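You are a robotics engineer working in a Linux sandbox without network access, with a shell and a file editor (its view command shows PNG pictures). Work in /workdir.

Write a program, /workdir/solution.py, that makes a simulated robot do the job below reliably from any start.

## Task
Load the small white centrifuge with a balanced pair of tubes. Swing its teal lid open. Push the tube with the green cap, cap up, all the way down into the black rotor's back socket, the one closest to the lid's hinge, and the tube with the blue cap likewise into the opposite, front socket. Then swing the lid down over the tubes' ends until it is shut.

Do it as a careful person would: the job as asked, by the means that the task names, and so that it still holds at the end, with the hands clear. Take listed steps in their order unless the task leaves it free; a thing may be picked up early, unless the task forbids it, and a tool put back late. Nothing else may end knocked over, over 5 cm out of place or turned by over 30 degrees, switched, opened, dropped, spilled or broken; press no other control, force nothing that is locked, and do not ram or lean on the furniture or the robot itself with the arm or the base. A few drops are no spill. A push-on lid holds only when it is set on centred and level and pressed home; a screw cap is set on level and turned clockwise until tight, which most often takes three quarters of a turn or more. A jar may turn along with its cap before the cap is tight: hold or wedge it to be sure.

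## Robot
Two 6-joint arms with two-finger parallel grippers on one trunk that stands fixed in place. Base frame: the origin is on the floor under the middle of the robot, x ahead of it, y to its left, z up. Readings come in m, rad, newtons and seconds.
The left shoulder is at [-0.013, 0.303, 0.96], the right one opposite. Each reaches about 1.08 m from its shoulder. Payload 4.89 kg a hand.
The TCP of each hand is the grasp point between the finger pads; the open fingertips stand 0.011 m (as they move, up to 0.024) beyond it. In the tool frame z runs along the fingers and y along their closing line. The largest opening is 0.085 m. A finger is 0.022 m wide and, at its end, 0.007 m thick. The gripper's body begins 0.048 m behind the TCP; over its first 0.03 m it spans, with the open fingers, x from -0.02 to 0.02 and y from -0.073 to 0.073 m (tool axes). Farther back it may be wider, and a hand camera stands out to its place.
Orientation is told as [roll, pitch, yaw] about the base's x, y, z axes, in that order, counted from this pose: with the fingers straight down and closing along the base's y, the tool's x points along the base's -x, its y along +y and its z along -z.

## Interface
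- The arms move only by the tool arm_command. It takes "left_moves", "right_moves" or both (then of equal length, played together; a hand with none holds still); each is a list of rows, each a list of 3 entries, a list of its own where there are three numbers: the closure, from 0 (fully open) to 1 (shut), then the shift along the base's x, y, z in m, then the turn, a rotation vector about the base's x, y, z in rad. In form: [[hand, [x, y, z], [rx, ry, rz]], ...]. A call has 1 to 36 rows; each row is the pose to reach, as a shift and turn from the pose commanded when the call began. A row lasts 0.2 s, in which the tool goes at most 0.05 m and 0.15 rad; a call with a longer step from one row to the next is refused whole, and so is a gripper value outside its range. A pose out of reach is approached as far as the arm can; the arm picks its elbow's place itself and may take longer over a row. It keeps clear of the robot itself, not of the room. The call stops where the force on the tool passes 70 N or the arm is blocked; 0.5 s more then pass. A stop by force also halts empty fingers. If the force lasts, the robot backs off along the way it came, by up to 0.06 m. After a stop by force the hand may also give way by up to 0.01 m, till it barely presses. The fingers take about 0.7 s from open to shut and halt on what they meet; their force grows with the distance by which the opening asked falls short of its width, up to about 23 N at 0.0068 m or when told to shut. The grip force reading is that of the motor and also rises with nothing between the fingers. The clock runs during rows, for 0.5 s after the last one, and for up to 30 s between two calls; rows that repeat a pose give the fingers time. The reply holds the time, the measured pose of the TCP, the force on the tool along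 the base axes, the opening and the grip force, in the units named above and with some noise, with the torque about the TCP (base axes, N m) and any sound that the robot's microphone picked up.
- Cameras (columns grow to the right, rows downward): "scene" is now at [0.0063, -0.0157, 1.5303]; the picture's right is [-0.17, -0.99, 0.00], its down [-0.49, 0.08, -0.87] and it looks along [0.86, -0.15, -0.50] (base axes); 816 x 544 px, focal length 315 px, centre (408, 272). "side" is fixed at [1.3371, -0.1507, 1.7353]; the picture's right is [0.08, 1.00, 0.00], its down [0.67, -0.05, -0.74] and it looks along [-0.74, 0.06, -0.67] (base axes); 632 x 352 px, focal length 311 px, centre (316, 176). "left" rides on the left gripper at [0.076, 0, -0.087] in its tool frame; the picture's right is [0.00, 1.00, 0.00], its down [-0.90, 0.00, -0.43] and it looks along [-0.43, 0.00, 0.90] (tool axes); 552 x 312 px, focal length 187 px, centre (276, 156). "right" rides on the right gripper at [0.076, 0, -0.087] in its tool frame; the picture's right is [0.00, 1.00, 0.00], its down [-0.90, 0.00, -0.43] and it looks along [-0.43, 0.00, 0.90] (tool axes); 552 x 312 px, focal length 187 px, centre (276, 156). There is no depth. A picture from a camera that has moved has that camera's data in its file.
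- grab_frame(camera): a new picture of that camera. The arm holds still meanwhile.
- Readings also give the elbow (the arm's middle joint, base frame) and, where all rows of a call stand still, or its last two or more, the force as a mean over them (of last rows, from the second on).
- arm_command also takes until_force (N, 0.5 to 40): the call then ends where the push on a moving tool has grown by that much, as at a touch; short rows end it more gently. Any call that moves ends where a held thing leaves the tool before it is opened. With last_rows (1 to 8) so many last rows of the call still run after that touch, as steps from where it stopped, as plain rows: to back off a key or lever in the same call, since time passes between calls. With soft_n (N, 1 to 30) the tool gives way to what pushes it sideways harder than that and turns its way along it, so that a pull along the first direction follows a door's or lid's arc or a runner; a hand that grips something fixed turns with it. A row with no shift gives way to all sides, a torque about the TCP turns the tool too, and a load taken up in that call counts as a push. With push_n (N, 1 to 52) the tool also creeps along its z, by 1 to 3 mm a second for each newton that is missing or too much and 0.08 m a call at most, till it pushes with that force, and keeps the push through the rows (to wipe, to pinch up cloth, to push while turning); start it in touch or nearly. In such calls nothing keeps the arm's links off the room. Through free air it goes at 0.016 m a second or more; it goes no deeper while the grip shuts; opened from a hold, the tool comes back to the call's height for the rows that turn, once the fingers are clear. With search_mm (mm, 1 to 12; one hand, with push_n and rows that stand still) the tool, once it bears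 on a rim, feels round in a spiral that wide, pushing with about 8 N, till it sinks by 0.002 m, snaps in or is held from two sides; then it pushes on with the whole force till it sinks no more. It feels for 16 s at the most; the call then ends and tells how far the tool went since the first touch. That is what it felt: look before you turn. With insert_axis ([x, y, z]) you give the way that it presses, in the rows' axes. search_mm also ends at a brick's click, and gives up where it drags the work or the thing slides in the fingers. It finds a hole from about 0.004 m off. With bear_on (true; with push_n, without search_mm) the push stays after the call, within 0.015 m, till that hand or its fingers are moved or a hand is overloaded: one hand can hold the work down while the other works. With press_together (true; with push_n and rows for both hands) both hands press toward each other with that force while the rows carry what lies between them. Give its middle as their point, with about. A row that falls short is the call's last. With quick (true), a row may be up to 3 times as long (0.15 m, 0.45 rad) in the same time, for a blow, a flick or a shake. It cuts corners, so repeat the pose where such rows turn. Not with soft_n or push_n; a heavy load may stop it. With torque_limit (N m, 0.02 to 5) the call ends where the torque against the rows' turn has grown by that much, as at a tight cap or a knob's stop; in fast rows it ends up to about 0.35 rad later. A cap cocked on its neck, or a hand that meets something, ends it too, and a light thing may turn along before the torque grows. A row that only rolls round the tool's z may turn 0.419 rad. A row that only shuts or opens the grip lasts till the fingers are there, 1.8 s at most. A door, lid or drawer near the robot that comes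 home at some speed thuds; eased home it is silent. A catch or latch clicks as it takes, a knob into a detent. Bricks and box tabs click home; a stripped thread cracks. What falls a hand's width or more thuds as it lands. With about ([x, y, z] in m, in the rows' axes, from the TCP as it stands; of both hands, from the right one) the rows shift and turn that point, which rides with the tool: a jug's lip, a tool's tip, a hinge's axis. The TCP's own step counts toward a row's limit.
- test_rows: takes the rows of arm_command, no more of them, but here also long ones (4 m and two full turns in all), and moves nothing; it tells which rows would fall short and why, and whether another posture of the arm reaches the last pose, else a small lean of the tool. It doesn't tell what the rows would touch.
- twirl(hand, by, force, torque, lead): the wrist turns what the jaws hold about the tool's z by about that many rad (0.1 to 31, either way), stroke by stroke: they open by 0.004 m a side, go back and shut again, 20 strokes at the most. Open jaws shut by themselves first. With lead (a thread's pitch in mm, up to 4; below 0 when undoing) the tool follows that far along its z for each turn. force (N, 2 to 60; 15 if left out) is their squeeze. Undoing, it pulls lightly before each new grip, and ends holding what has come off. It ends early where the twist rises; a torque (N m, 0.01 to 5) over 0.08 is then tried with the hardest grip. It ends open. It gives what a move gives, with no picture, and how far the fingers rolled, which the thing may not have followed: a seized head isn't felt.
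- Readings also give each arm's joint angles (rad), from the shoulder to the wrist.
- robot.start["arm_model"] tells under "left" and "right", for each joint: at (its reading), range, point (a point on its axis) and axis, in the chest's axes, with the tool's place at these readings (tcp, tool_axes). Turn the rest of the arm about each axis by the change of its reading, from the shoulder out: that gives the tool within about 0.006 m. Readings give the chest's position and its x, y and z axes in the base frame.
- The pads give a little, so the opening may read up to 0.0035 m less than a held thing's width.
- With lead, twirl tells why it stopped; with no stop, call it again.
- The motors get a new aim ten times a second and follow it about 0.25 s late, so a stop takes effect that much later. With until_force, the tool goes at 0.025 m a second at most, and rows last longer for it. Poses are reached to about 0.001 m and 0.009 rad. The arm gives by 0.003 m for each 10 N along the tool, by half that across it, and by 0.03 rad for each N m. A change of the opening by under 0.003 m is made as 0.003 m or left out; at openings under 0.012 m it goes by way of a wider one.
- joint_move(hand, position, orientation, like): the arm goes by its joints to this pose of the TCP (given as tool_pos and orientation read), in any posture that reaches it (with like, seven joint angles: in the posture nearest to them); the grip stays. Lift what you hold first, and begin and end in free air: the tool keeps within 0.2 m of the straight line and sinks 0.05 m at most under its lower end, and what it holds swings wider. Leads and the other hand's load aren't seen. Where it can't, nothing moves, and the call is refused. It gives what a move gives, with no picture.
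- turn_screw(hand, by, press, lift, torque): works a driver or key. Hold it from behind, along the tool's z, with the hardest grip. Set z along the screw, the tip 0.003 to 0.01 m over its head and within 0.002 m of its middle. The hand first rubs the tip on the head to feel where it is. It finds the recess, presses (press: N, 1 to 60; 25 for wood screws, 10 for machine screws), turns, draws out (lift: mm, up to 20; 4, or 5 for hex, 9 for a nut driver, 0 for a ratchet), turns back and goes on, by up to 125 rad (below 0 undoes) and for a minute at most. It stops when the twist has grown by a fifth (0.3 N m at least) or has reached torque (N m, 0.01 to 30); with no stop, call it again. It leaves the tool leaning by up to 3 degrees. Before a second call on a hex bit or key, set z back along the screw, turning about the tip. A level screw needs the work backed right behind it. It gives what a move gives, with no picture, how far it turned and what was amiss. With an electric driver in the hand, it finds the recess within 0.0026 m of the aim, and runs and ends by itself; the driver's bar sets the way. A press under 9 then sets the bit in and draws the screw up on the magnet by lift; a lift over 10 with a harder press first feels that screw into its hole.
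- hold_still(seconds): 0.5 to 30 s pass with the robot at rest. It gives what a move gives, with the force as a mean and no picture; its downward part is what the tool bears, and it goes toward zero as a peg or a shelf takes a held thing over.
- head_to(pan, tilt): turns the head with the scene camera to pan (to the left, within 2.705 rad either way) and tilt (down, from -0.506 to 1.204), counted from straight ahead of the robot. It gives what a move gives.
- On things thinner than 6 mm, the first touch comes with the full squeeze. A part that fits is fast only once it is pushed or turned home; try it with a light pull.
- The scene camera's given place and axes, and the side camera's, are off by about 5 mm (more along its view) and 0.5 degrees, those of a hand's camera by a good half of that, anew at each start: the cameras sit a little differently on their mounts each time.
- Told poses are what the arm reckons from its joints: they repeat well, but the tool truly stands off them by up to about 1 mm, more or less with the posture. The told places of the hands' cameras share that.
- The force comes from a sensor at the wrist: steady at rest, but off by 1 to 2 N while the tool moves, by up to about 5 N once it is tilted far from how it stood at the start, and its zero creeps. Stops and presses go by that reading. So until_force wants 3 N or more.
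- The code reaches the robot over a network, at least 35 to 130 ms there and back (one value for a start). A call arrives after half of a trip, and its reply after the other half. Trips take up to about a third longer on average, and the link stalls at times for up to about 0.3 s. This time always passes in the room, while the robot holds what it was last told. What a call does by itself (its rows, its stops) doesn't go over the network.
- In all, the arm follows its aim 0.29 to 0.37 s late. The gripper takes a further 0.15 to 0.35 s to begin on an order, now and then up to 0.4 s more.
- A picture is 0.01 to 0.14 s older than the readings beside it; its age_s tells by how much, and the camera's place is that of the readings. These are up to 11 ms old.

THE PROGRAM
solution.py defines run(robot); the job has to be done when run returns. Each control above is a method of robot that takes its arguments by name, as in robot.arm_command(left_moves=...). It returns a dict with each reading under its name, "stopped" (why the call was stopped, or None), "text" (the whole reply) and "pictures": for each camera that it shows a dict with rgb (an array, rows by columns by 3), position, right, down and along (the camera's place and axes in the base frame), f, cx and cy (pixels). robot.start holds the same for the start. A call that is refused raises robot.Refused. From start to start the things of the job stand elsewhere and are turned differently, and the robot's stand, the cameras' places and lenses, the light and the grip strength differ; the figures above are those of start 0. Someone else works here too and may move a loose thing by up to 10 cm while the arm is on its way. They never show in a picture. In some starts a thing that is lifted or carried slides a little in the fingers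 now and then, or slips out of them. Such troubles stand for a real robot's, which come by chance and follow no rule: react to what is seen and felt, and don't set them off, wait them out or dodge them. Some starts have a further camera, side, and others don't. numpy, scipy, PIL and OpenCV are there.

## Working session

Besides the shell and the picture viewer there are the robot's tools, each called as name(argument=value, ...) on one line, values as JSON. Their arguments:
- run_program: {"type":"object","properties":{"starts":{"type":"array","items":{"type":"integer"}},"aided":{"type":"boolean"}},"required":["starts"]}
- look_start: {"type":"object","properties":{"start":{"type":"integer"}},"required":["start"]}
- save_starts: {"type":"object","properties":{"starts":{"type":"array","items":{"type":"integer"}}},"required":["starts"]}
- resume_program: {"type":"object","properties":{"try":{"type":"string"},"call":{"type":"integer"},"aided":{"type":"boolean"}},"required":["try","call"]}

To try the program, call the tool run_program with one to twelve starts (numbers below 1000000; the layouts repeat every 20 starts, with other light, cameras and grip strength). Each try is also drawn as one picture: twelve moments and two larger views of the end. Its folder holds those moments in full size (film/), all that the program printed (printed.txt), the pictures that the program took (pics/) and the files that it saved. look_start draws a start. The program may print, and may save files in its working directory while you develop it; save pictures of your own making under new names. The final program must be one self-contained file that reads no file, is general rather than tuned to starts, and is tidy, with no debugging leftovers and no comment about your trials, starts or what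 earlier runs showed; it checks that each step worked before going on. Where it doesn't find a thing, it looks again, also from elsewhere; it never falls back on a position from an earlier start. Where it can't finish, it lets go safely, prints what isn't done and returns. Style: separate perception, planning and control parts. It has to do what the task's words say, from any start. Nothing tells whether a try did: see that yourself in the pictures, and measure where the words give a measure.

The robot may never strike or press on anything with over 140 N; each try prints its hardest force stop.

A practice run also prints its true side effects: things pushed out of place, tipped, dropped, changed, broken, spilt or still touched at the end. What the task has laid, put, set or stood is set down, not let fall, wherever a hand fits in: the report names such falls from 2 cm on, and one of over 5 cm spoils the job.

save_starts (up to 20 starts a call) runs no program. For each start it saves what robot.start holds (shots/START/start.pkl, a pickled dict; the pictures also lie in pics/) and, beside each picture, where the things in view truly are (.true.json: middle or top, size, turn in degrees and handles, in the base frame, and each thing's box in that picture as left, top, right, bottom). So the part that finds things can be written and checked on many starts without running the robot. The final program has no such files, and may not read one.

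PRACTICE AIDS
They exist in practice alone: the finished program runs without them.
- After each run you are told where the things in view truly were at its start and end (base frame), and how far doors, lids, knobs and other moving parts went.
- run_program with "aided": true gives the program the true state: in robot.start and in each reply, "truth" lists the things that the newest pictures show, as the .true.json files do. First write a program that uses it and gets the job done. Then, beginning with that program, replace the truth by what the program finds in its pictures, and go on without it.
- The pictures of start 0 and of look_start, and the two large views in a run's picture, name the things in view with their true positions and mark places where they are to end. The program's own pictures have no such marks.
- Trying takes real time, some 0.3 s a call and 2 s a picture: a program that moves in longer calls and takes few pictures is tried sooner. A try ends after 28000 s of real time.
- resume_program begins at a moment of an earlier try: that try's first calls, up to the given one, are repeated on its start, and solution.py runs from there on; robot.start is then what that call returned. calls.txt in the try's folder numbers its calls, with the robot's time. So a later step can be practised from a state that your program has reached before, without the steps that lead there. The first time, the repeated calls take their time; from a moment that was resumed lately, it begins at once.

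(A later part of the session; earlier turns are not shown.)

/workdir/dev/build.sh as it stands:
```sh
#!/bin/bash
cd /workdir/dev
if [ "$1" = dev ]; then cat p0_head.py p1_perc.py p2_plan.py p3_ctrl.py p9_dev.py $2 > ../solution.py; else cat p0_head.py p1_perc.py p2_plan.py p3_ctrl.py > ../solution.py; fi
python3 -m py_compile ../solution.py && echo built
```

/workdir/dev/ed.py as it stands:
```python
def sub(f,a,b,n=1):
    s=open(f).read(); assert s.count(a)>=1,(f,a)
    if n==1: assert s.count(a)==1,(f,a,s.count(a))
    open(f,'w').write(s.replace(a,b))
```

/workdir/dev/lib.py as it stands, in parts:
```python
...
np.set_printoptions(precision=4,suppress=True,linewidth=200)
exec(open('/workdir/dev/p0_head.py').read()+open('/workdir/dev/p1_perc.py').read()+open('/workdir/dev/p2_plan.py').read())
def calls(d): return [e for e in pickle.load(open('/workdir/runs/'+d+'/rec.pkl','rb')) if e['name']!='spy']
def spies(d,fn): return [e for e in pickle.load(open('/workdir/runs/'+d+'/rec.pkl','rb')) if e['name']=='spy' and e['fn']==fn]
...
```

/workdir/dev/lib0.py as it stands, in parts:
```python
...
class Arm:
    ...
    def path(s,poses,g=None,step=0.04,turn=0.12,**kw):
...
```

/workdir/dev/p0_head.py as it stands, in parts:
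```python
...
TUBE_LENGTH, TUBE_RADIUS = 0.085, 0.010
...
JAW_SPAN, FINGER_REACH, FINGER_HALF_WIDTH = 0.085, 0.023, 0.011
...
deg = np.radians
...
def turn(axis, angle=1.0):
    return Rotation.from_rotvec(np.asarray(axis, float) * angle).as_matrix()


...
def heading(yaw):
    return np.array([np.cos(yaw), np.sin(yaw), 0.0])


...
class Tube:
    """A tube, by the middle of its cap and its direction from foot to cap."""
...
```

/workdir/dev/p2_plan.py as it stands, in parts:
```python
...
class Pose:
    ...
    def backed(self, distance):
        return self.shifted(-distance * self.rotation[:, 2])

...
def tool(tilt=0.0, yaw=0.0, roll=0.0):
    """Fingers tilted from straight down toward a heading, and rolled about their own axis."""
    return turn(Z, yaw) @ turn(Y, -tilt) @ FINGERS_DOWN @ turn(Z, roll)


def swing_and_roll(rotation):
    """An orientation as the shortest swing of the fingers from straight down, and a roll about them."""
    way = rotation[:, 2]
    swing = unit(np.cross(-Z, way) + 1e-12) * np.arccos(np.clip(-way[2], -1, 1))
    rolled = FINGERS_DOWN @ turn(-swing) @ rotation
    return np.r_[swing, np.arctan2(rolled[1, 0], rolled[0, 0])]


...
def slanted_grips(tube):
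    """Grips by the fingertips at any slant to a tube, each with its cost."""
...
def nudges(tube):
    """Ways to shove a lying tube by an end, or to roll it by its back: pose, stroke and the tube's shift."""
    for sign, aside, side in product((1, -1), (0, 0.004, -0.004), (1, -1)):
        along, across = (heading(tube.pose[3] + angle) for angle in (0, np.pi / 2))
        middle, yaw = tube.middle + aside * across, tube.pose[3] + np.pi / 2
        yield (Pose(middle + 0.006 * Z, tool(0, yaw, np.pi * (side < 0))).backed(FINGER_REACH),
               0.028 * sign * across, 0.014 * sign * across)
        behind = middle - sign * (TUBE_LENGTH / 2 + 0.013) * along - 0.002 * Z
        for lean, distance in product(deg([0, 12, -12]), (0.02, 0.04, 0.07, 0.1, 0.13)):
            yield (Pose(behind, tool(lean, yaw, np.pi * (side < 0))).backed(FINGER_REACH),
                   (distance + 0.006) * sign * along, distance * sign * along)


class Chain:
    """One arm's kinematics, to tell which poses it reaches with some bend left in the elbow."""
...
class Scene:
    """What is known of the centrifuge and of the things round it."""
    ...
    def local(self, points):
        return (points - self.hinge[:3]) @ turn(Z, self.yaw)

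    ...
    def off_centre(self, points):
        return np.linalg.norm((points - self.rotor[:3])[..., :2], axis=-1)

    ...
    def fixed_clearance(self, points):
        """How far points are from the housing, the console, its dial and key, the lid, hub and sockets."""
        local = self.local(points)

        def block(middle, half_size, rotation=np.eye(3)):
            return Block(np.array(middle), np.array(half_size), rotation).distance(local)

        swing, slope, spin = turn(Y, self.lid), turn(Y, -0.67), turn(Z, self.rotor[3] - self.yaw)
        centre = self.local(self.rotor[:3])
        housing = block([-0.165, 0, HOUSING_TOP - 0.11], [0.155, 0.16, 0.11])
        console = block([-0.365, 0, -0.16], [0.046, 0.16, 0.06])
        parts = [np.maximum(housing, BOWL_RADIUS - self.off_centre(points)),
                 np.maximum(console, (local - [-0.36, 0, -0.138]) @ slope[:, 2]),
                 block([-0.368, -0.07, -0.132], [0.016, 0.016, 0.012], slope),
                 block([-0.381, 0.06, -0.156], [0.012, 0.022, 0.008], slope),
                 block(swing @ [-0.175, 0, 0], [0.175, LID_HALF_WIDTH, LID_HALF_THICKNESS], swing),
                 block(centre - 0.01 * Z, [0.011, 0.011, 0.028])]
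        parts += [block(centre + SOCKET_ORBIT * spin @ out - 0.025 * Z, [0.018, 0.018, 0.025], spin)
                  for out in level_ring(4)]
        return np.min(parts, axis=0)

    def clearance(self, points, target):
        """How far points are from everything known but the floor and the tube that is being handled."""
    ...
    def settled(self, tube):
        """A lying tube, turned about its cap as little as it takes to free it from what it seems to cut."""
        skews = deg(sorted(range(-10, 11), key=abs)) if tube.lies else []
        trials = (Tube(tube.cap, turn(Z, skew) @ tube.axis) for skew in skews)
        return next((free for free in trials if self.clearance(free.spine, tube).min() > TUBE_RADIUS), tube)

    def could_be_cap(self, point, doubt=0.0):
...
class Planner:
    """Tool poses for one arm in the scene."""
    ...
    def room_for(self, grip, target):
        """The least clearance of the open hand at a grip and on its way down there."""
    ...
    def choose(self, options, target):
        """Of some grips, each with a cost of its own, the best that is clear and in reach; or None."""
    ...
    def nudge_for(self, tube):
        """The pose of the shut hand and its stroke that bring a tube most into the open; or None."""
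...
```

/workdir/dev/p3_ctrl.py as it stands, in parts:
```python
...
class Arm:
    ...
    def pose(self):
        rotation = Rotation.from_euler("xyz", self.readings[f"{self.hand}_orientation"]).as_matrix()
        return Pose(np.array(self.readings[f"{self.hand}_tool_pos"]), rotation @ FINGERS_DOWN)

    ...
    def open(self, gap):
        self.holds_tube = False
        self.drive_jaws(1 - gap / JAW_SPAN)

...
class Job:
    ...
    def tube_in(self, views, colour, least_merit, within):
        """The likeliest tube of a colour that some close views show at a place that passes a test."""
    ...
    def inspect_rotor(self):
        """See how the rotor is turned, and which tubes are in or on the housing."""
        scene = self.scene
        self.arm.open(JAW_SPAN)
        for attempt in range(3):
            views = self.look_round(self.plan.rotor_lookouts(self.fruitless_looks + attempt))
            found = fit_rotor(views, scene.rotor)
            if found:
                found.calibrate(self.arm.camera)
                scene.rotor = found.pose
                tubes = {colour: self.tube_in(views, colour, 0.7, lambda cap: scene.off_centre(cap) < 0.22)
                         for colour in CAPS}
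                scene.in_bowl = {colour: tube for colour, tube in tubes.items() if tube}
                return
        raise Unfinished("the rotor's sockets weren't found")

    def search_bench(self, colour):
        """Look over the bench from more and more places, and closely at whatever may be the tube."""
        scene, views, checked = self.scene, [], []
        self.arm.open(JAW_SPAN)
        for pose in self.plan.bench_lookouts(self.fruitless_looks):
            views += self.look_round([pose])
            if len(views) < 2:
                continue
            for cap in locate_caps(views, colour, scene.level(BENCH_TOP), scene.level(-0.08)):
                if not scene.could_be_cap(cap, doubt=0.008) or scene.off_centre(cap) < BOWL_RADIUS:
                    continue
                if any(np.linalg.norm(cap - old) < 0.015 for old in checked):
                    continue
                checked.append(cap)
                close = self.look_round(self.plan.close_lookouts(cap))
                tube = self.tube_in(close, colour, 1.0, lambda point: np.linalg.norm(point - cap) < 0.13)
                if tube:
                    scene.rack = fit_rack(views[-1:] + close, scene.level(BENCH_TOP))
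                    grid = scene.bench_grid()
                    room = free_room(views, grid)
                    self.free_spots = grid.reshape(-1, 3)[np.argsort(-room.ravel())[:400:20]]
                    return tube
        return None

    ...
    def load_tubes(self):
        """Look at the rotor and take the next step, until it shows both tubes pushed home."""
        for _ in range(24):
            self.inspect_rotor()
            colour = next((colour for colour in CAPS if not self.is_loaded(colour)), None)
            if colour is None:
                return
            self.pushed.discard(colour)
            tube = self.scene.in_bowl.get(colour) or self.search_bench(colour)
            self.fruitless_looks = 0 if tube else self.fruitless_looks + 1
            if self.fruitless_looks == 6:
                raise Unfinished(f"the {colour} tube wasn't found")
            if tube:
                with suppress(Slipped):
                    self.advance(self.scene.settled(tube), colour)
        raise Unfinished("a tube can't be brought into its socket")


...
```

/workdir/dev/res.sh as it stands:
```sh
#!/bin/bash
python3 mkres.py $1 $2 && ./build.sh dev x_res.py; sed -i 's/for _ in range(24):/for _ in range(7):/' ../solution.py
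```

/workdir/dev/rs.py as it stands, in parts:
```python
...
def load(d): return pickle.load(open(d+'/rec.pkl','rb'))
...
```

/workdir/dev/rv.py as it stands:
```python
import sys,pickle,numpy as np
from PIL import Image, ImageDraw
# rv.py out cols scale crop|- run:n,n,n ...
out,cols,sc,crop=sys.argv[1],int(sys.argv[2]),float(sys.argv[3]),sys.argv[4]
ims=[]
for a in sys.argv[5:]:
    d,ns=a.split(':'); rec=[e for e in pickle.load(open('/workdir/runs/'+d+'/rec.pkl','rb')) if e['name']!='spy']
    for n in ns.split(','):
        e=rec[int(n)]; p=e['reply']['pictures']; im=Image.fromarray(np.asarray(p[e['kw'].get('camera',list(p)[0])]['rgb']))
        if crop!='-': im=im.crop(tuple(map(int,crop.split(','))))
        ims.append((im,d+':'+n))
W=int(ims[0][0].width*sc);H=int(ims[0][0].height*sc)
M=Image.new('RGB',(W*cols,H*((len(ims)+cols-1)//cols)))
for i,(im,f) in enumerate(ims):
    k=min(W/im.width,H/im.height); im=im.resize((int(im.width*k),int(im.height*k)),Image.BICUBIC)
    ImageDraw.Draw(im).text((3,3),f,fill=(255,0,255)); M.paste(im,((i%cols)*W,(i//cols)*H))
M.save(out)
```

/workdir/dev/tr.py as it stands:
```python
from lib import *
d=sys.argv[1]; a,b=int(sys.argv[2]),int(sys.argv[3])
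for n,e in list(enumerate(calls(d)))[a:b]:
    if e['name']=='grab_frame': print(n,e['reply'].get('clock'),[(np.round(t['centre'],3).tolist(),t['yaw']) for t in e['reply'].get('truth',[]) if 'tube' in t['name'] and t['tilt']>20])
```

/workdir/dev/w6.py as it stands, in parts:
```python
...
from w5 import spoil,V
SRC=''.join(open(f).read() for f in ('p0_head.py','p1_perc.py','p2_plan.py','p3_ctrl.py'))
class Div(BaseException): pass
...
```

```bash
cd /workdir/dev; python3 rs.py ../runs/028_start80 104 165 | grep -v look | cut -c1-230; python3 tr.py 028_start80 94 260;  python3 rs.py ../runs/028_start73 122 127 | cut -c1-230
```

```text
      spy fit_tube ['blue'] cap [ 0.6954 -0.075   0.8058] axis [ 0.61 -0.02  0.79] 1.776 dt 0.3
      spy fit_rack [] [ 0.5927 -0.1289  0.7396  1.5675  0.    ] dt 0.1
      spy grip_for [] at [ 0.6864 -0.0718  0.8204] z [ 0.52 -0.18 -0.84] x [-0.84  0.09 -0.54] gap 0.030 slant 70 dt 0.7
105 225 load_tubes/advance/pick/open/drive_jaws r 2 [ 0.6961 -0.0561  0.971 ] F [ 0.5 -1.  -0.7] w 0.0296  
106 230 load_tubes/advance/pick/hover/move r 23 [ 0.6781 -0.069   0.8805] F [-1.2 -1.  -0.1] w 0.0296  
107 232 load_tubes/advance/pick/feel r 4 [ 0.6791 -0.0692  0.8681] F [-0.2 -1.4 -0.6] w 0.0296  
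      spy refit_tube ['blue'] cap [ 0.6967 -0.0759  0.8058] axis [ 0.61 -0.02  0.79] 0.977 dt 0.0
109 235 load_tubes/advance/pick/feel r 11 [ 0.6867 -0.0714  0.8202] F [-1.2 -1.3 -0.7] w 0.0296  
110 236 load_tubes/advance/pick/close/drive_jaws r 2 [ 0.6867 -0.0714  0.8202] F [-1.1 -1.8 -0.6] w 0.0221  
      spy put_down [] at [ 0.484  -0.2037  0.768 ] z [-0.17 -0.3  -0.94] x [-0.47 -0.81  0.34] gap 0.030 slant 70 dt 0.0
111 238 load_tubes/advance/set_down/move r 31 [ 0.6865 -0.0716  0.9638] F [-1.1 -1.6 -1.9] w 0.0000 stopped in row 5 (right hand): the held thing left the tool; 
112 240 load_tubes/inspect_rotor/open/drive_jaws r 2 [ 0.6862 -0.0714  0.9647] F [-0.8 -1.2 -1.6] w 0.0853  
      spy fit_rotor [] [ 0.9292 -0.1496  0.8891  0.0017 -0.    ] [0.94] [ 2.7  0.3  3.5  1.6 -2.9 -0.7] dt 0.3
      spy fit_tube ['green'] cap [ 0.9894 -0.1495  0.9292] axis [0. 0. 1.] 1.554 dt 0.3
119 256 load_tubes/search_bench/open/drive_jaws r 2 [ 0.8996 -0.1691  1.0001] F [-0.4 -0.8 -0.7] w 0.0853  
      spy fit_tube ['blue'] cap [ 0.615  -0.0639  0.7911] axis [-0.84  0.12  0.53] 1.707 dt 0.3
      spy fit_rack [] [ 0.5928 -0.1294  0.7402  1.5689  0.    ] dt 0.1
      spy grip_for [] at [ 0.648  -0.0686  0.7898] z [-0.2   0.03 -0.98] x [-0.97  0.14  0.2 ] gap 0.042 slant -70 dt 0.2
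130 282 load_tubes/advance/pick/open/drive_jaws r 2 [ 0.6295 -0.0431  0.8919] F [-0.4 -0.7 -0.6] w 0.0425  
131 287 load_tubes/advance/pick/hover/move r 24 [ 0.6515 -0.0693  0.8804] F [-0.1 -1.1 -0.3] w 0.0425  
132 290 load_tubes/advance/pick/feel r 10 [ 0.6507 -0.0687  0.8401] F [-0.1 -0.9 -0.2] w 0.0425  
      spy refit_tube ['blue'] cap [ 0.6151 -0.0639  0.7911] axis [-0.84  0.12  0.53] 1.0 dt 0.0
134 293 load_tubes/advance/pick/feel r 12 [ 0.6484 -0.0689  0.7889] F [-0.2 -1.1  0.5] w 0.0425  
135 295 load_tubes/advance/pick/close/drive_jaws r 2 [ 0.6484 -0.069   0.7891] F [-0.2 -1.2  0.8] w 0.0221  
      spy put_down [] at [ 0.4612 -0.2349  0.7679] z [ 0.17 -0.3  -0.94] x [-0.47  0.81 -0.34] gap 0.042 slant -70 dt 0.0
136 296 load_tubes/advance/set_down/move r 28 [ 0.6479 -0.0687  0.9952] F [ 0.1 -0.8 -0.1] w 0.0000 stopped in row 7 (right hand): the held thing left the tool; thud
137 299 load_tubes/inspect_rotor/open/drive_jaws r 2 [ 0.6477 -0.0687  0.9954] F [ 0.2 -0.9  0. ] w 0.0853  
      spy fit_rotor [] [ 0.9291 -0.1495  0.8889  0.0014  0.    ] [0.93] [ 2.7  0.2  3.6  1.9 -2.9 -0.9] dt 0.3
      spy fit_tube ['green'] cap [ 0.9895 -0.1492  0.9289] axis [0. 0. 1.] 1.609 dt 0.3
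144 316 load_tubes/search_bench/open/drive_jaws r 2 [ 0.9003 -0.1691  1.0001] F [ 0.6 -0.7 -0.3] w 0.0853  
      spy fit_tube ['blue'] cap [ 0.6184 -0.0035  0.7515] axis [-0.82  0.57 -0.  ] 1.76 dt 0.4
      spy fit_rack [] [ 0.5924 -0.1292  0.74    1.5774  0.    ] dt 0.1
      spy grip_for [] at [ 0.6158 -0.0015  0.7676] z [ 0.46 -0.34 -0.82] x [-0.65  0.49 -0.57] gap 0.030 slant -55 dt 0.1
155 341 load_tubes/advance/pick/open/drive_jaws r 2 [0.6236 0.0105 0.8906] F [ 0.  -1.6 -0.6] w 0.0303  
156 348 load_tubes/advance/pick/hover/move r 29 [0.6084 0.0035 0.8808] F [-0.8 -1.5 -0.6] w 0.0303  
157 352 load_tubes/advance/pick/feel r 15 [0.6089 0.0034 0.8148] F [-0.5 -1.9 -0.2] w 0.0303  
      spy refit_tube ['blue'] cap [ 0.6189 -0.0041  0.7515] axis [-0.82  0.58  0.  ] 1.0 dt 0.0
159 355 load_tubes/advance/pick/feel r 11 [ 0.6158 -0.0014  0.7674] F [ 0.  -2.  -0.3] w 0.0303  
160 356 load_tubes/advance/pick/close/drive_jaws r 2 [ 0.6158 -0.0014  0.7676] F [ 0.1 -1.6  0.4] w 0.0218  
      spy put_down [] at [ 0.48   -0.2293  0.8222] z [-0.82  0.   -0.57] x [-0.57  0.    0.82] gap 0.030 slant -55 dt 0.0
161 358 load_tubes/advance/set_down/move r 30 [ 0.6151 -0.0011  0.9981] F [-0.6 -1.4 -0.7] w 0.0000 stopped in row 7 (right hand): the held thing left the tool; thud
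162 360 load_tubes/inspect_rotor/open/drive_jaws r 2 [ 0.6154 -0.0012  0.9981] F [-0.1 -1.7 -0.8] w 0.0853  
96 None [([0.673, -0.076, 0.779], 127.0)]
98 None [([0.673, -0.076, 0.779], 127.0)]
100 None [([0.673, -0.076, 0.779], 127.0)]
102 None [([0.673, -0.076, 0.779], 127.0)]
104 None [([0.673, -0.076, 0.779], 127.0)]
108 None [([0.673, -0.076, 0.779], 127.0)]
114 None [([0.646, -0.07, 0.771], 112.0)]
116 None [([0.646, -0.07, 0.771], 112.0)]
118 None [([0.646, -0.07, 0.771], 112.0)]
121 None [([0.646, -0.07, 0.771], 112.0)]
123 None [([0.646, -0.07, 0.771], 112.0)]
125 None [([0.646, -0.07, 0.771], 112.0)]
127 None [([0.646, -0.07, 0.771], 112.0)]
129 None [([0.646, -0.07, 0.771], 112.0)]
133 None [([0.646, -0.07, 0.771], 112.0)]
139 None [([0.649, -0.025, 0.751], 55.0)]
141 None [([0.649, -0.025, 0.751], 55.0)]
143 None [([0.649, -0.025, 0.751], 55.0)]
146 None [([0.649, -0.025, 0.751], 55.0)]
148 None [([0.649, -0.025, 0.751], 55.0)]
150 None [([0.649, -0.025, 0.751], 55.0)]
152 None [([0.649, -0.025, 0.751], 55.0)]
154 None [([0.649, -0.025, 0.751], 55.0)]
158 None [([0.649, -0.025, 0.751], 55.0)]
164 None [([0.669, -0.09, 0.751], 178.0)]
166 None [([0.669, -0.09, 0.751], 178.0)]
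168 None [([0.669, -0.09, 0.751], 178.0)]
171 None [([0.669, -0.09, 0.751], 178.0)]
173 None [([0.669, -0.09, 0.751], 178.0)]
175 None [([0.669, -0.09, 0.751], 178.0)]
177 None [([0.669, -0.09, 0.751], 178.0)]
179 None [([0.669, -0.09, 0.751], 178.0)]
183 None [([0.669, -0.09, 0.751], 178.0)]
189 None [([0.669, -0.09, 0.751], 178.0)]
191 None [([0.669, -0.09, 0.751], 178.0)]
193 None [([0.669, -0.09, 0.751], 178.0)]
196 None [([0.669, -0.09, 0.751], 178.0)]
198 None [([0.669, -0.09, 0.751], 178.0)]
200 None [([0.669, -0.09, 0.751], 178.0)]
202 None [([0.669, -0.09, 0.751], 178.0)]
204 None [([0.669, -0.09, 0.751], 178.0)]
212 None [([0.676, 0.046, 0.751], 178.0)]
214 None [([0.676, 0.046, 0.751], 178.0)]
216 None [([0.676, 0.046, 0.751], 178.0)]
219 None [([0.676, 0.046, 0.751], 178.0)]
221 None [([0.676, 0.046, 0.751], 178.0)]
223 None [([0.676, 0.046, 0.751], 178.0)]
225 None [([0.676, 0.046, 0.751], 178.0)]
227 None [([0.676, 0.046, 0.751], 178.0)]
229 None [([0.676, 0.046, 0.751], 178.0)]
233 None [([0.676, 0.046, 0.751], 178.0)]
242 None [([0.463, -0.195, 0.751], 150.0)]
244 None [([0.463, -0.195, 0.751], 150.0)]
246 None [([0.463, -0.195, 0.751], 150.0)]
249 None [([0.463, -0.195, 0.751], 150.0)]
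251 None [([0.463, -0.195, 0.751], 150.0)]
253 None [([0.463, -0.195, 0.751], 150.0)]
255 None [([0.463, -0.195, 0.751], 150.0)]
257 None [([0.463, -0.195, 0.751], 150.0)]
122   look right load_tubes/search_bench/look_round/look_from
      spy fit_tube ['blue'] cap [ 0.435  -0.2508  0.7527] axis [ 0.48 -0.88  0.  ] 1.756 dt 0.4
      spy fit_rack [] [ 0.5484 -0.1302  0.7409  1.5583  0.    ] dt 0.1
      spy grip_for [] at [ 0.4366 -0.2537  0.7689] z [-0.28  0.5  -0.82] x [-0.4   0.72  0.57] gap 0.042 slant 55 dt 0.1
123 287 load_tubes/advance/pick/open/drive_jaws r 2 [ 0.4374 -0.2304  0.8922] F [ 0.1 -0.4 -0.4] w 0.0424  
124 294 load_tubes/advance/pick/hover/move r 33 [ 0.4399 -0.2615  0.8823] F [0.  0.5 0.5] w 0.0421  
125 298 load_tubes/advance/pick/feel r 15 [ 0.441  -0.2606  0.8158] F [0.2 0.6 0.3] w 0.0421  
126   look right load_tubes/advance/pick/is_still_there
      spy refit_tube ['blue'] cap [ 0.4361 -0.2514  0.7527] axis [ 0.53 -0.85  0.  ] 0.0 dt 0.0
127 300 load_tubes/inspect_rotor/open/drive_jaws r 2 [ 0.4418 -0.2607  0.8158] F [-0.1  0.5 -0.1] w 0.0853  
```

```bash
cd /workdir/dev; python3 rs.py ../runs/028_start80 104 165 | grep 'look right.*still'; python3 rv.py /tmp/m.png 3 1.2 - 028_start80:102,104,108,127,129,133,152,154,158
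```

```text
108   look right load_tubes/advance/pick/is_still_there
133   look right load_tubes/advance/pick/is_still_there
158   look right load_tubes/advance/pick/is_still_there
```

```bash
cd /workdir/dev; sed -n 155,165p ../runs/028_start80/calls.txt | cut -c1-200; cat > ../solution.py <<'E'
import numpy as np
def run(robot):
    for k in range(9):
        r = robot.arm_command(right_moves=[[1.0,[0,0,0.01*(i+1)],[0,0,0]] for i in range(3)])
        print(k, r["clock"], r["right_tool_pos"], r["right_gripper_width"], r["right_gripper_force"], r["right_force"], r["stopped"], [(t["centre"], t["tilt"]) for t in r.get("truth", []) if "tube" in t["name"] and t["tilt"] > 20])
        if k % 2 == 0: robot.grab_frame(camera="right")
E
```

```text
155 341.2 s arm_command
156 347.8 s arm_command
157 351.5 s arm_command
158 351.6 s grab_frame
159 354.6 s arm_command
160 356.1 s arm_command
161 358.2 s arm_command
162 360.1 s arm_command
163 367.5 s arm_command
164 367.6 s grab_frame
165 371.8 s arm_command
```

resume_program(try="028_start80", call=160, aided=true)

```text
start 80: the program ran to its end; ended at 368 s after 14 calls; force stops 0; side effects: tube was dropped, not set down; picture: runs/029_start80/film.png
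truly, at the start (base frame, m): centrifuge lid middle [0.935, -0.15, 0.957], turned to -0.0 degrees (shut 0.0, open 95.0); suspension tube middle [0.594, -0.19, 0.787], turned 180.0 degrees; suspension tube middle [0.594, -0.07, 0.787], turned 180.0 degrees
truly, at the end (base frame, m): centrifuge lid middle [1.075, -0.15, 1.116], turned to 82.7 degrees (shut 0.0, open 95.0); suspension tube middle [0.991, -0.15, 0.892], turned 90.0 degrees; suspension tube middle [0.6, 0.019, 0.751], turned 54.0 degrees; centrifuge start key middle [0.714, -0.09, 0.802], slid to -0.0 (shut 0.0, open 0.003); suspension tube middle [0.594, -0.11, 0.787], turned -170.0 degrees; suspension tube middle [0.594, -0.15, 0.787], turned 163.0 degrees; spin rack middle [0.594, -0.13, 0.76], turned -90.0 degrees; planetary mill timer dial middle [0.667, 0.24, 0.833], turned to 0.0 degrees (shut 0.0, open 120.0); centrifuge timer dial middle [0.727, -0.22, 0.826], turned to 0.0 degrees (shut 0.0, open 120.0); centrifuge power switch middle [0.85, 0.018, 0.795], turned to -7.0 degrees (shut -7.0, open 7.0); grinding ball middle [0.497, 0.168, 0.754], turned 180.0 degrees; grinding ball middle [0.463, 0.168, 0.754], turned 180.0 degrees; ball dish middle [0.48, 0.181, 0.752], turned 80.0 degrees; grinding ball middle [0.48, 0.2, 0.754], turned 180.0 degrees; milling jar lid middle [0.49, 0.31, 0.802], turned -90.0 degrees; milling jar middle [0.49, 0.31, 0.772], turned -90.0 degrees
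truly, parts that move: centrifuge lid turns from 0 (shut) to 95 (open) degrees: -0 at the start, -0 to 82.7 on the way, 82.7 at the end; centrifuge timer dial turns from 0 (shut) to 120 (open) degrees: 0 at the start, 0 to 0 on the way, 0 at the end; centrifuge start key slides from 0 (shut) to 3 (open) mm: -0 at the start, -0 to -0 on the way, -0 at the end; centrifuge power switch turns from -7 (shut) to 7 (open) degrees: -7 at the start, -7 to -7 on the way, -7 at the end; planetary mill timer dial turns from 0 (shut) to 120 (open) degrees: 0 at the start, 0 to 0 on the way, 0 at the end; milling pedestal second drawer slides from 0 (shut) to 330 (open) mm: 0 at the start, 0 to 0 on the way, 0 at the end
0 357.4 [0.6158, -0.0014, 0.7981] 0.0218 27.7 [0.5, -1.3, -1.0] None [([0.648, -0.025, 0.781], 90)]
1 358.9 [0.616, -0.0013, 0.8277] 0.0218 27.3 [-0.2, -2.2, -1.6] None [([0.648, -0.025, 0.811], 90)]
2 360.2 [0.6161, -0.0014, 0.8581] 0.0201 1.5 [0.0, -1.6, -0.9] None [([0.62, -0.004, 0.783], 97)]
3 360.8 [0.6159, -0.0016, 0.8599] 0.0 22.4 [-0.4, -2.2, -0.8] stopped in row 1 (right hand): the held thing left the tool; the commanded pose is now the measured one [([0.6, 0.019, 0.751], 90)]
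4 362.2 [0.6161, -0.0011, 0.8898] 0.0 22.8 [-0.2, -1.7, -0.7] None [([0.6, 0.019, 0.751], 90)]
5 363.6 [0.6161, -0.0012, 0.9201] 0.0 22.7 [-0.4, -2.3, -0.8] None [([0.6, 0.019, 0.751], 90)]
6 364.9 [0.6159, -0.0014, 0.9499] 0.0 22.5 [-0.4, -1.6, -0.9] None [([0.6, 0.019, 0.751], 90)]
7 366.3 [0.6157, -0.0015, 0.9802] 0.0 22.1 [-0.3, -0.6, -1.4] None [([0.6, 0.019, 0.751], 90)]
8 367.7 [0.6157, -0.0017, 1.01] 0.0 22.7 [-0.2, -1.4, -0.8] None [([0.6, 0.019, 0.751], 90)]
```

```bash
cd /workdir/dev; cat > b10.py <<'E'
from lib import *
import glob,os
key=[];real=[]
for d in sorted(glob.glob('/workdir/runs/02[4-8]*')):
    if not os.path.exists(d+'/rec.pkl'): continue
    rec=pickle.load(open(d+'/rec.pkl','rb')); n=0
    H=[e for e in rec if e.get('fn')=='fit_shut_lid' and e['out']]
    if not H: continue
    sc=Scene(H[-1]['out']['pose']); truth=[]
    for e in rec[1:]:
        if e['name']!='spy':
            n+=1
            if e['reply'].get('truth'): truth=e['reply']['truth']
            s=e['reply'].get('stopped') or ''
            if 'left the tool' in s: print(os.path.basename(d),n,s[:20],e['stack'][-3:-1],e['reply'].get('right_tool_pos'),e['reply'].get('left_tool_pos'))
        elif e['fn']=='fit_tube':
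            t=Tube(**e['out'][0]); m=e['out'][1]; l=sc.local(t.cap)
            if e['args'][0]=='green' and np.linalg.norm(l-[-0.381,0.06,-0.156])<0.025: key.append((round(m,2),round(float(sc.fixed_clearance(t.cap)),4)))
            elif l[0]<-0.33: real.append((round(m,2),os.path.basename(d),n,t.upright))
print(sorted(key)); print(sorted(real)[:15])
E
python3 b10.py
```

```text
025_start45 87 stopped in row 5 (ri ['insert', 'move'] [0.4264, -0.0701, 0.9544] [0.3301, 0.4197, 1.4001]
025_start45 112 stopped in row 5 (ri ['insert', 'move'] [0.4278, -0.0697, 0.956] [0.3299, 0.4198, 1.4001]
025_start48 87 stopped in row 24 (r ['insert', 'move'] [0.6827, -0.1323, 1.054] [0.3296, 0.42, 1.4002]
025_start49 87 stopped in row 9 (ri ['insert', 'move'] [0.4702, -0.2138, 1.0075] [0.3302, 0.42, 1.3995]
027_start64 169 stopped in row 11 (r ['insert', 'move'] [0.6686, -0.063, 1.053] [0.3299, 0.42, 1.3999]
027_start64 223 stopped in row 11 (r ['insert', 'move'] [0.5479, -0.0837, 1.053] [0.3297, 0.4201, 1.3999]
028_start80 111 stopped in row 5 (ri ['set_down', 'move'] [0.6865, -0.0716, 0.9638] [0.3303, 0.4197, 1.4006]
028_start80 136 stopped in row 7 (ri ['set_down', 'move'] [0.6479, -0.0687, 0.9952] [0.3302, 0.4198, 1.4006]
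028_start80 161 stopped in row 7 (ri ['set_down', 'move'] [0.6151, -0.0011, 0.9981] [0.3299, 0.4197, 1.4007]
[(np.float64(1.06), -0.0076), (np.float64(1.07), -0.0062), (np.float64(1.19), 0.0004)]
[(np.float64(-0.47), '026_start56', 51, np.True_), (np.float64(-0.38), '026_start56', 51, np.True_), (np.float64(0.61), '028_start66', 106, np.False_), (np.float64(0.68), '027_start64', 162, np.False_), (np.float64(1.44), '028_start81', 105, np.False_), (np.float64(1.46), '027_start81', 105, np.False_), (np.float64(1.47), '027_start80', 114, np.False_), (np.float64(1.5), '028_start64', 104, np.False_), (np.float64(1.51), '027_start81', 76, np.False_), (np.float64(1.52), '028_start81', 76, np.False_), (np.float64(1.53), '028_start66', 76, np.False_), (np.float64(1.53), '028_start76', 76, np.False_), (np.float64(1.53), '028_start76', 99, np.False_), (np.float64(1.54), '028_start64', 132, np.False_), (np.float64(1.56), '027_start66', 188, np.False_)]
```

```bash
cd /workdir/dev; cat > /tmp/e.py <<'E'
from ed import sub
sub('p2_plan.py','''        """A lying tube, turned about its cap as little as it takes to free it from what it seems to cut."""
        skews = deg(sorted(range(-10, 11), key=abs)) if tube.lies else []
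        trials = (Tube(tube.cap, turn(Z, skew) @ tube.axis) for skew in skews)
        return next((free for free in trials if self.clearance(free.spine, tube).min() > TUBE_RADIUS), tube)
''','''        """A lying tube, turned and shifted as little as it takes to free it from what it seems to cut."""
        changes = sorted(product(range(-10, 11), range(-4, 5)), key=lambda pair: np.hypot(*pair))
        trials = (Tube(tube.cap + 0.001 * aside * np.cross(Z, tube.axis), turn(Z, deg(skew)) @ tube.axis)
                  for skew, aside in changes if tube.lies)
        return next((free for free in trials if self.clearance(free.spine, tube).min() > 0.009), tube)
''')
sub('p2_plan.py','''    for sign, aside, side in product((1, -1), (0, 0.004, -0.004), (1, -1)):
        along, across = (heading(tube.pose[3] + angle) for angle in (0, np.pi / 2))
        middle, yaw = tube.middle + aside * across, tube.pose[3] + np.pi / 2
        yield (Pose(middle + 0.006 * Z, tool(0, yaw, np.pi * (side < 0))).backed(FINGER_REACH),
               0.028 * sign * across, 0.014 * sign * across)
        behind = middle - sign * (TUBE_LENGTH / 2 + 0.013) * along - 0.002 * Z
        for lean, distance in product(deg([0, 12, -12]), (0.02, 0.04, 0.07, 0.1, 0.13)):
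            yield (Pose(behind, tool(lean, yaw, np.pi * (side < 0))).backed(FINGER_REACH),
                   (distance + 0.006) * sign * along, distance * sign * along)
''','''    yaw = tube.pose[3] + np.pi / 2
    along, across = heading(tube.pose[3]), heading(yaw)
    for sign, roll, aside in product((1, -1), (0, np.pi), (0, 0.004, -0.004, 0.008, -0.008)):
        middle = tube.middle + aside * across
        yield (Pose(middle + 0.006 * Z, tool(0, yaw, roll)).backed(FINGER_REACH),
               0.028 * sign * across, 0.014 * sign * across)
        behind = middle - sign * (TUBE_LENGTH / 2 + 0.013) * along - 0.002 * Z
        for lean, skew, distance in product((0, 8, -8), (0, 3, -3), (0.02, 0.04, 0.07, 0.1, 0.13)):
            way = sign * turn(Z, deg(skew)) @ along
            yield (Pose(behind, tool(deg(lean), yaw, roll)).backed(FINGER_REACH),
                   (distance + 0.006) * way, distance * way)
''')
sub('p2_plan.py','[0.012, 0.022, 0.008], slope','[0.012, 0.022, 0.010], slope')
sub('p3_ctrl.py','self.tube_in(close, colour, 1.0, lambda','self.tube_in(close, colour, 1.25, lambda')
sub('p3_ctrl.py','scene.off_centre(cap) < 0.22)','scene.off_centre(cap) < 0.21)')
sub('p3_ctrl.py','range(24)','range(40)')
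sub('res.sh','range(24)','range(40)')
E
PYTHONPATH=. python3 /tmp/e.py; cat > b8.py <<'E'
from lib import *
import time
for d,n in (('027_start76',-1),('028_start76',0),('028_start76',-1),('027_start80',-1),('028_start80',2)):
    rec=calls(d); sc=Scene(spies(d,'fit_shut_lid')[-1]['out']['pose']); sc.lid=deg(85); sc.rack=spies(d,'fit_rack')[-1]['out']
    T=[Tube(**s['out'][0]) for s in spies(d,'fit_tube') if s['out'][1]>1.25]; t=[x for x in T if x.lies][n]
    sc.vacated=[x.cap for x in T if x.upright and x.cap[2]<0.85]
    pl=Planner(Chain(rec[0]['reply'],'right'),sc); print(d,t.cap,t.axis,end=' -> '); t=sc.settled(t); print(t.cap,t.axis)
    for k in range(3):
        t0=time.time(); r=pl.nudge_for(t); print('  nudge',r and (r[0].position,np.degrees(swing_and_roll(r[0].rotation)).round(),r[1]),'%.1fs'%(time.time()-t0))
        if not r: break
        L=np.linalg.norm(r[1]); t=Tube(t.cap+r[1]*(0.5 if abs(L-0.028)<1e-4 else (L-0.006)/L),t.axis)
        g=pl.choose(list(slanted_grips(t)),t)
        if g: print('  grip %.0f room %.4f'%(np.degrees(g.slant),pl.room_for(g,t)),g.pose.position); break
E
python3 b8.py; awk 'length>110{print FILENAME": "FNR": "length}' p[0-3]*.py
```

```text
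027_start76 [ 0.6211 -0.0666  0.7524] [-0.1169  0.9931 -0.    ] -> [ 0.6191 -0.0668  0.7524] [-0.0822  0.9966 -0.    ]
  nudge (array([ 0.6186, -0.1582,  0.7734]), array([ 0.,  0.,  0., -5.]), array([-0.0112,  0.1355,  0.    ])) 0.8s
  grip 90 room 0.0080 [0.6089 0.0276 0.7662]
028_start76 [ 0.624  -0.0985  0.7532] [-0.0858  0.9963  0.    ] -> [ 0.623  -0.0986  0.7532] [-0.0335  0.9994  0.    ]
  nudge (array([ 0.6189, -0.1898,  0.774 ]), array([ 0., -8.,  0., -2.]), array([-0.0117,  0.1355,  0.    ])) 0.8s
  grip 90 room 0.0074 [0.6094 0.0309 0.767 ]
028_start76 [ 0.6273 -0.1244  0.755 ] [-0.0452  0.999  -0.    ] -> [ 0.6253 -0.1245  0.755 ] [ 0.0071  1.     -0.    ]
  nudge (array([ 0.6215, -0.1044,  0.776 ]), array([0., 0., 0., 0.]), array([-0.0081, -0.1358,  0.    ])) 0.8s
  grip -135 room 0.0026 [ 0.6144 -0.3373  0.7698]
027_start80 [ 0.6368 -0.1721  0.7499] [ 0.072  -0.9974  0.    ] -> [ 0.6368 -0.1721  0.7499] [ 0.072  -0.9974  0.    ]
  nudge (array([ 0.6382, -0.1921,  0.7709]), array([ 0.,  0.,  0., -4.]), array([-0.0098,  0.1356,  0.    ])) 0.6s
  grip -90 room 0.0092 [ 0.6249 -0.0076  0.7639]
028_start80 [ 0.6666 -0.1247  0.752 ] [-0.0536 -0.9986  0.    ] -> [ 0.6666 -0.1247  0.752 ] [-0.0536 -0.9986  0.    ]
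  nudge (array([ 0.6655, -0.1447,  0.773 ]), array([0., 0., 0., 3.]), array([0.0002, 0.136 , 0.    ])) 0.6s
  grip -90 room 0.0077 [0.6686 0.0403 0.766 ]
```

```bash
cd /workdir/dev; ./build.sh dev x_drop2.py
```

```text
built
```

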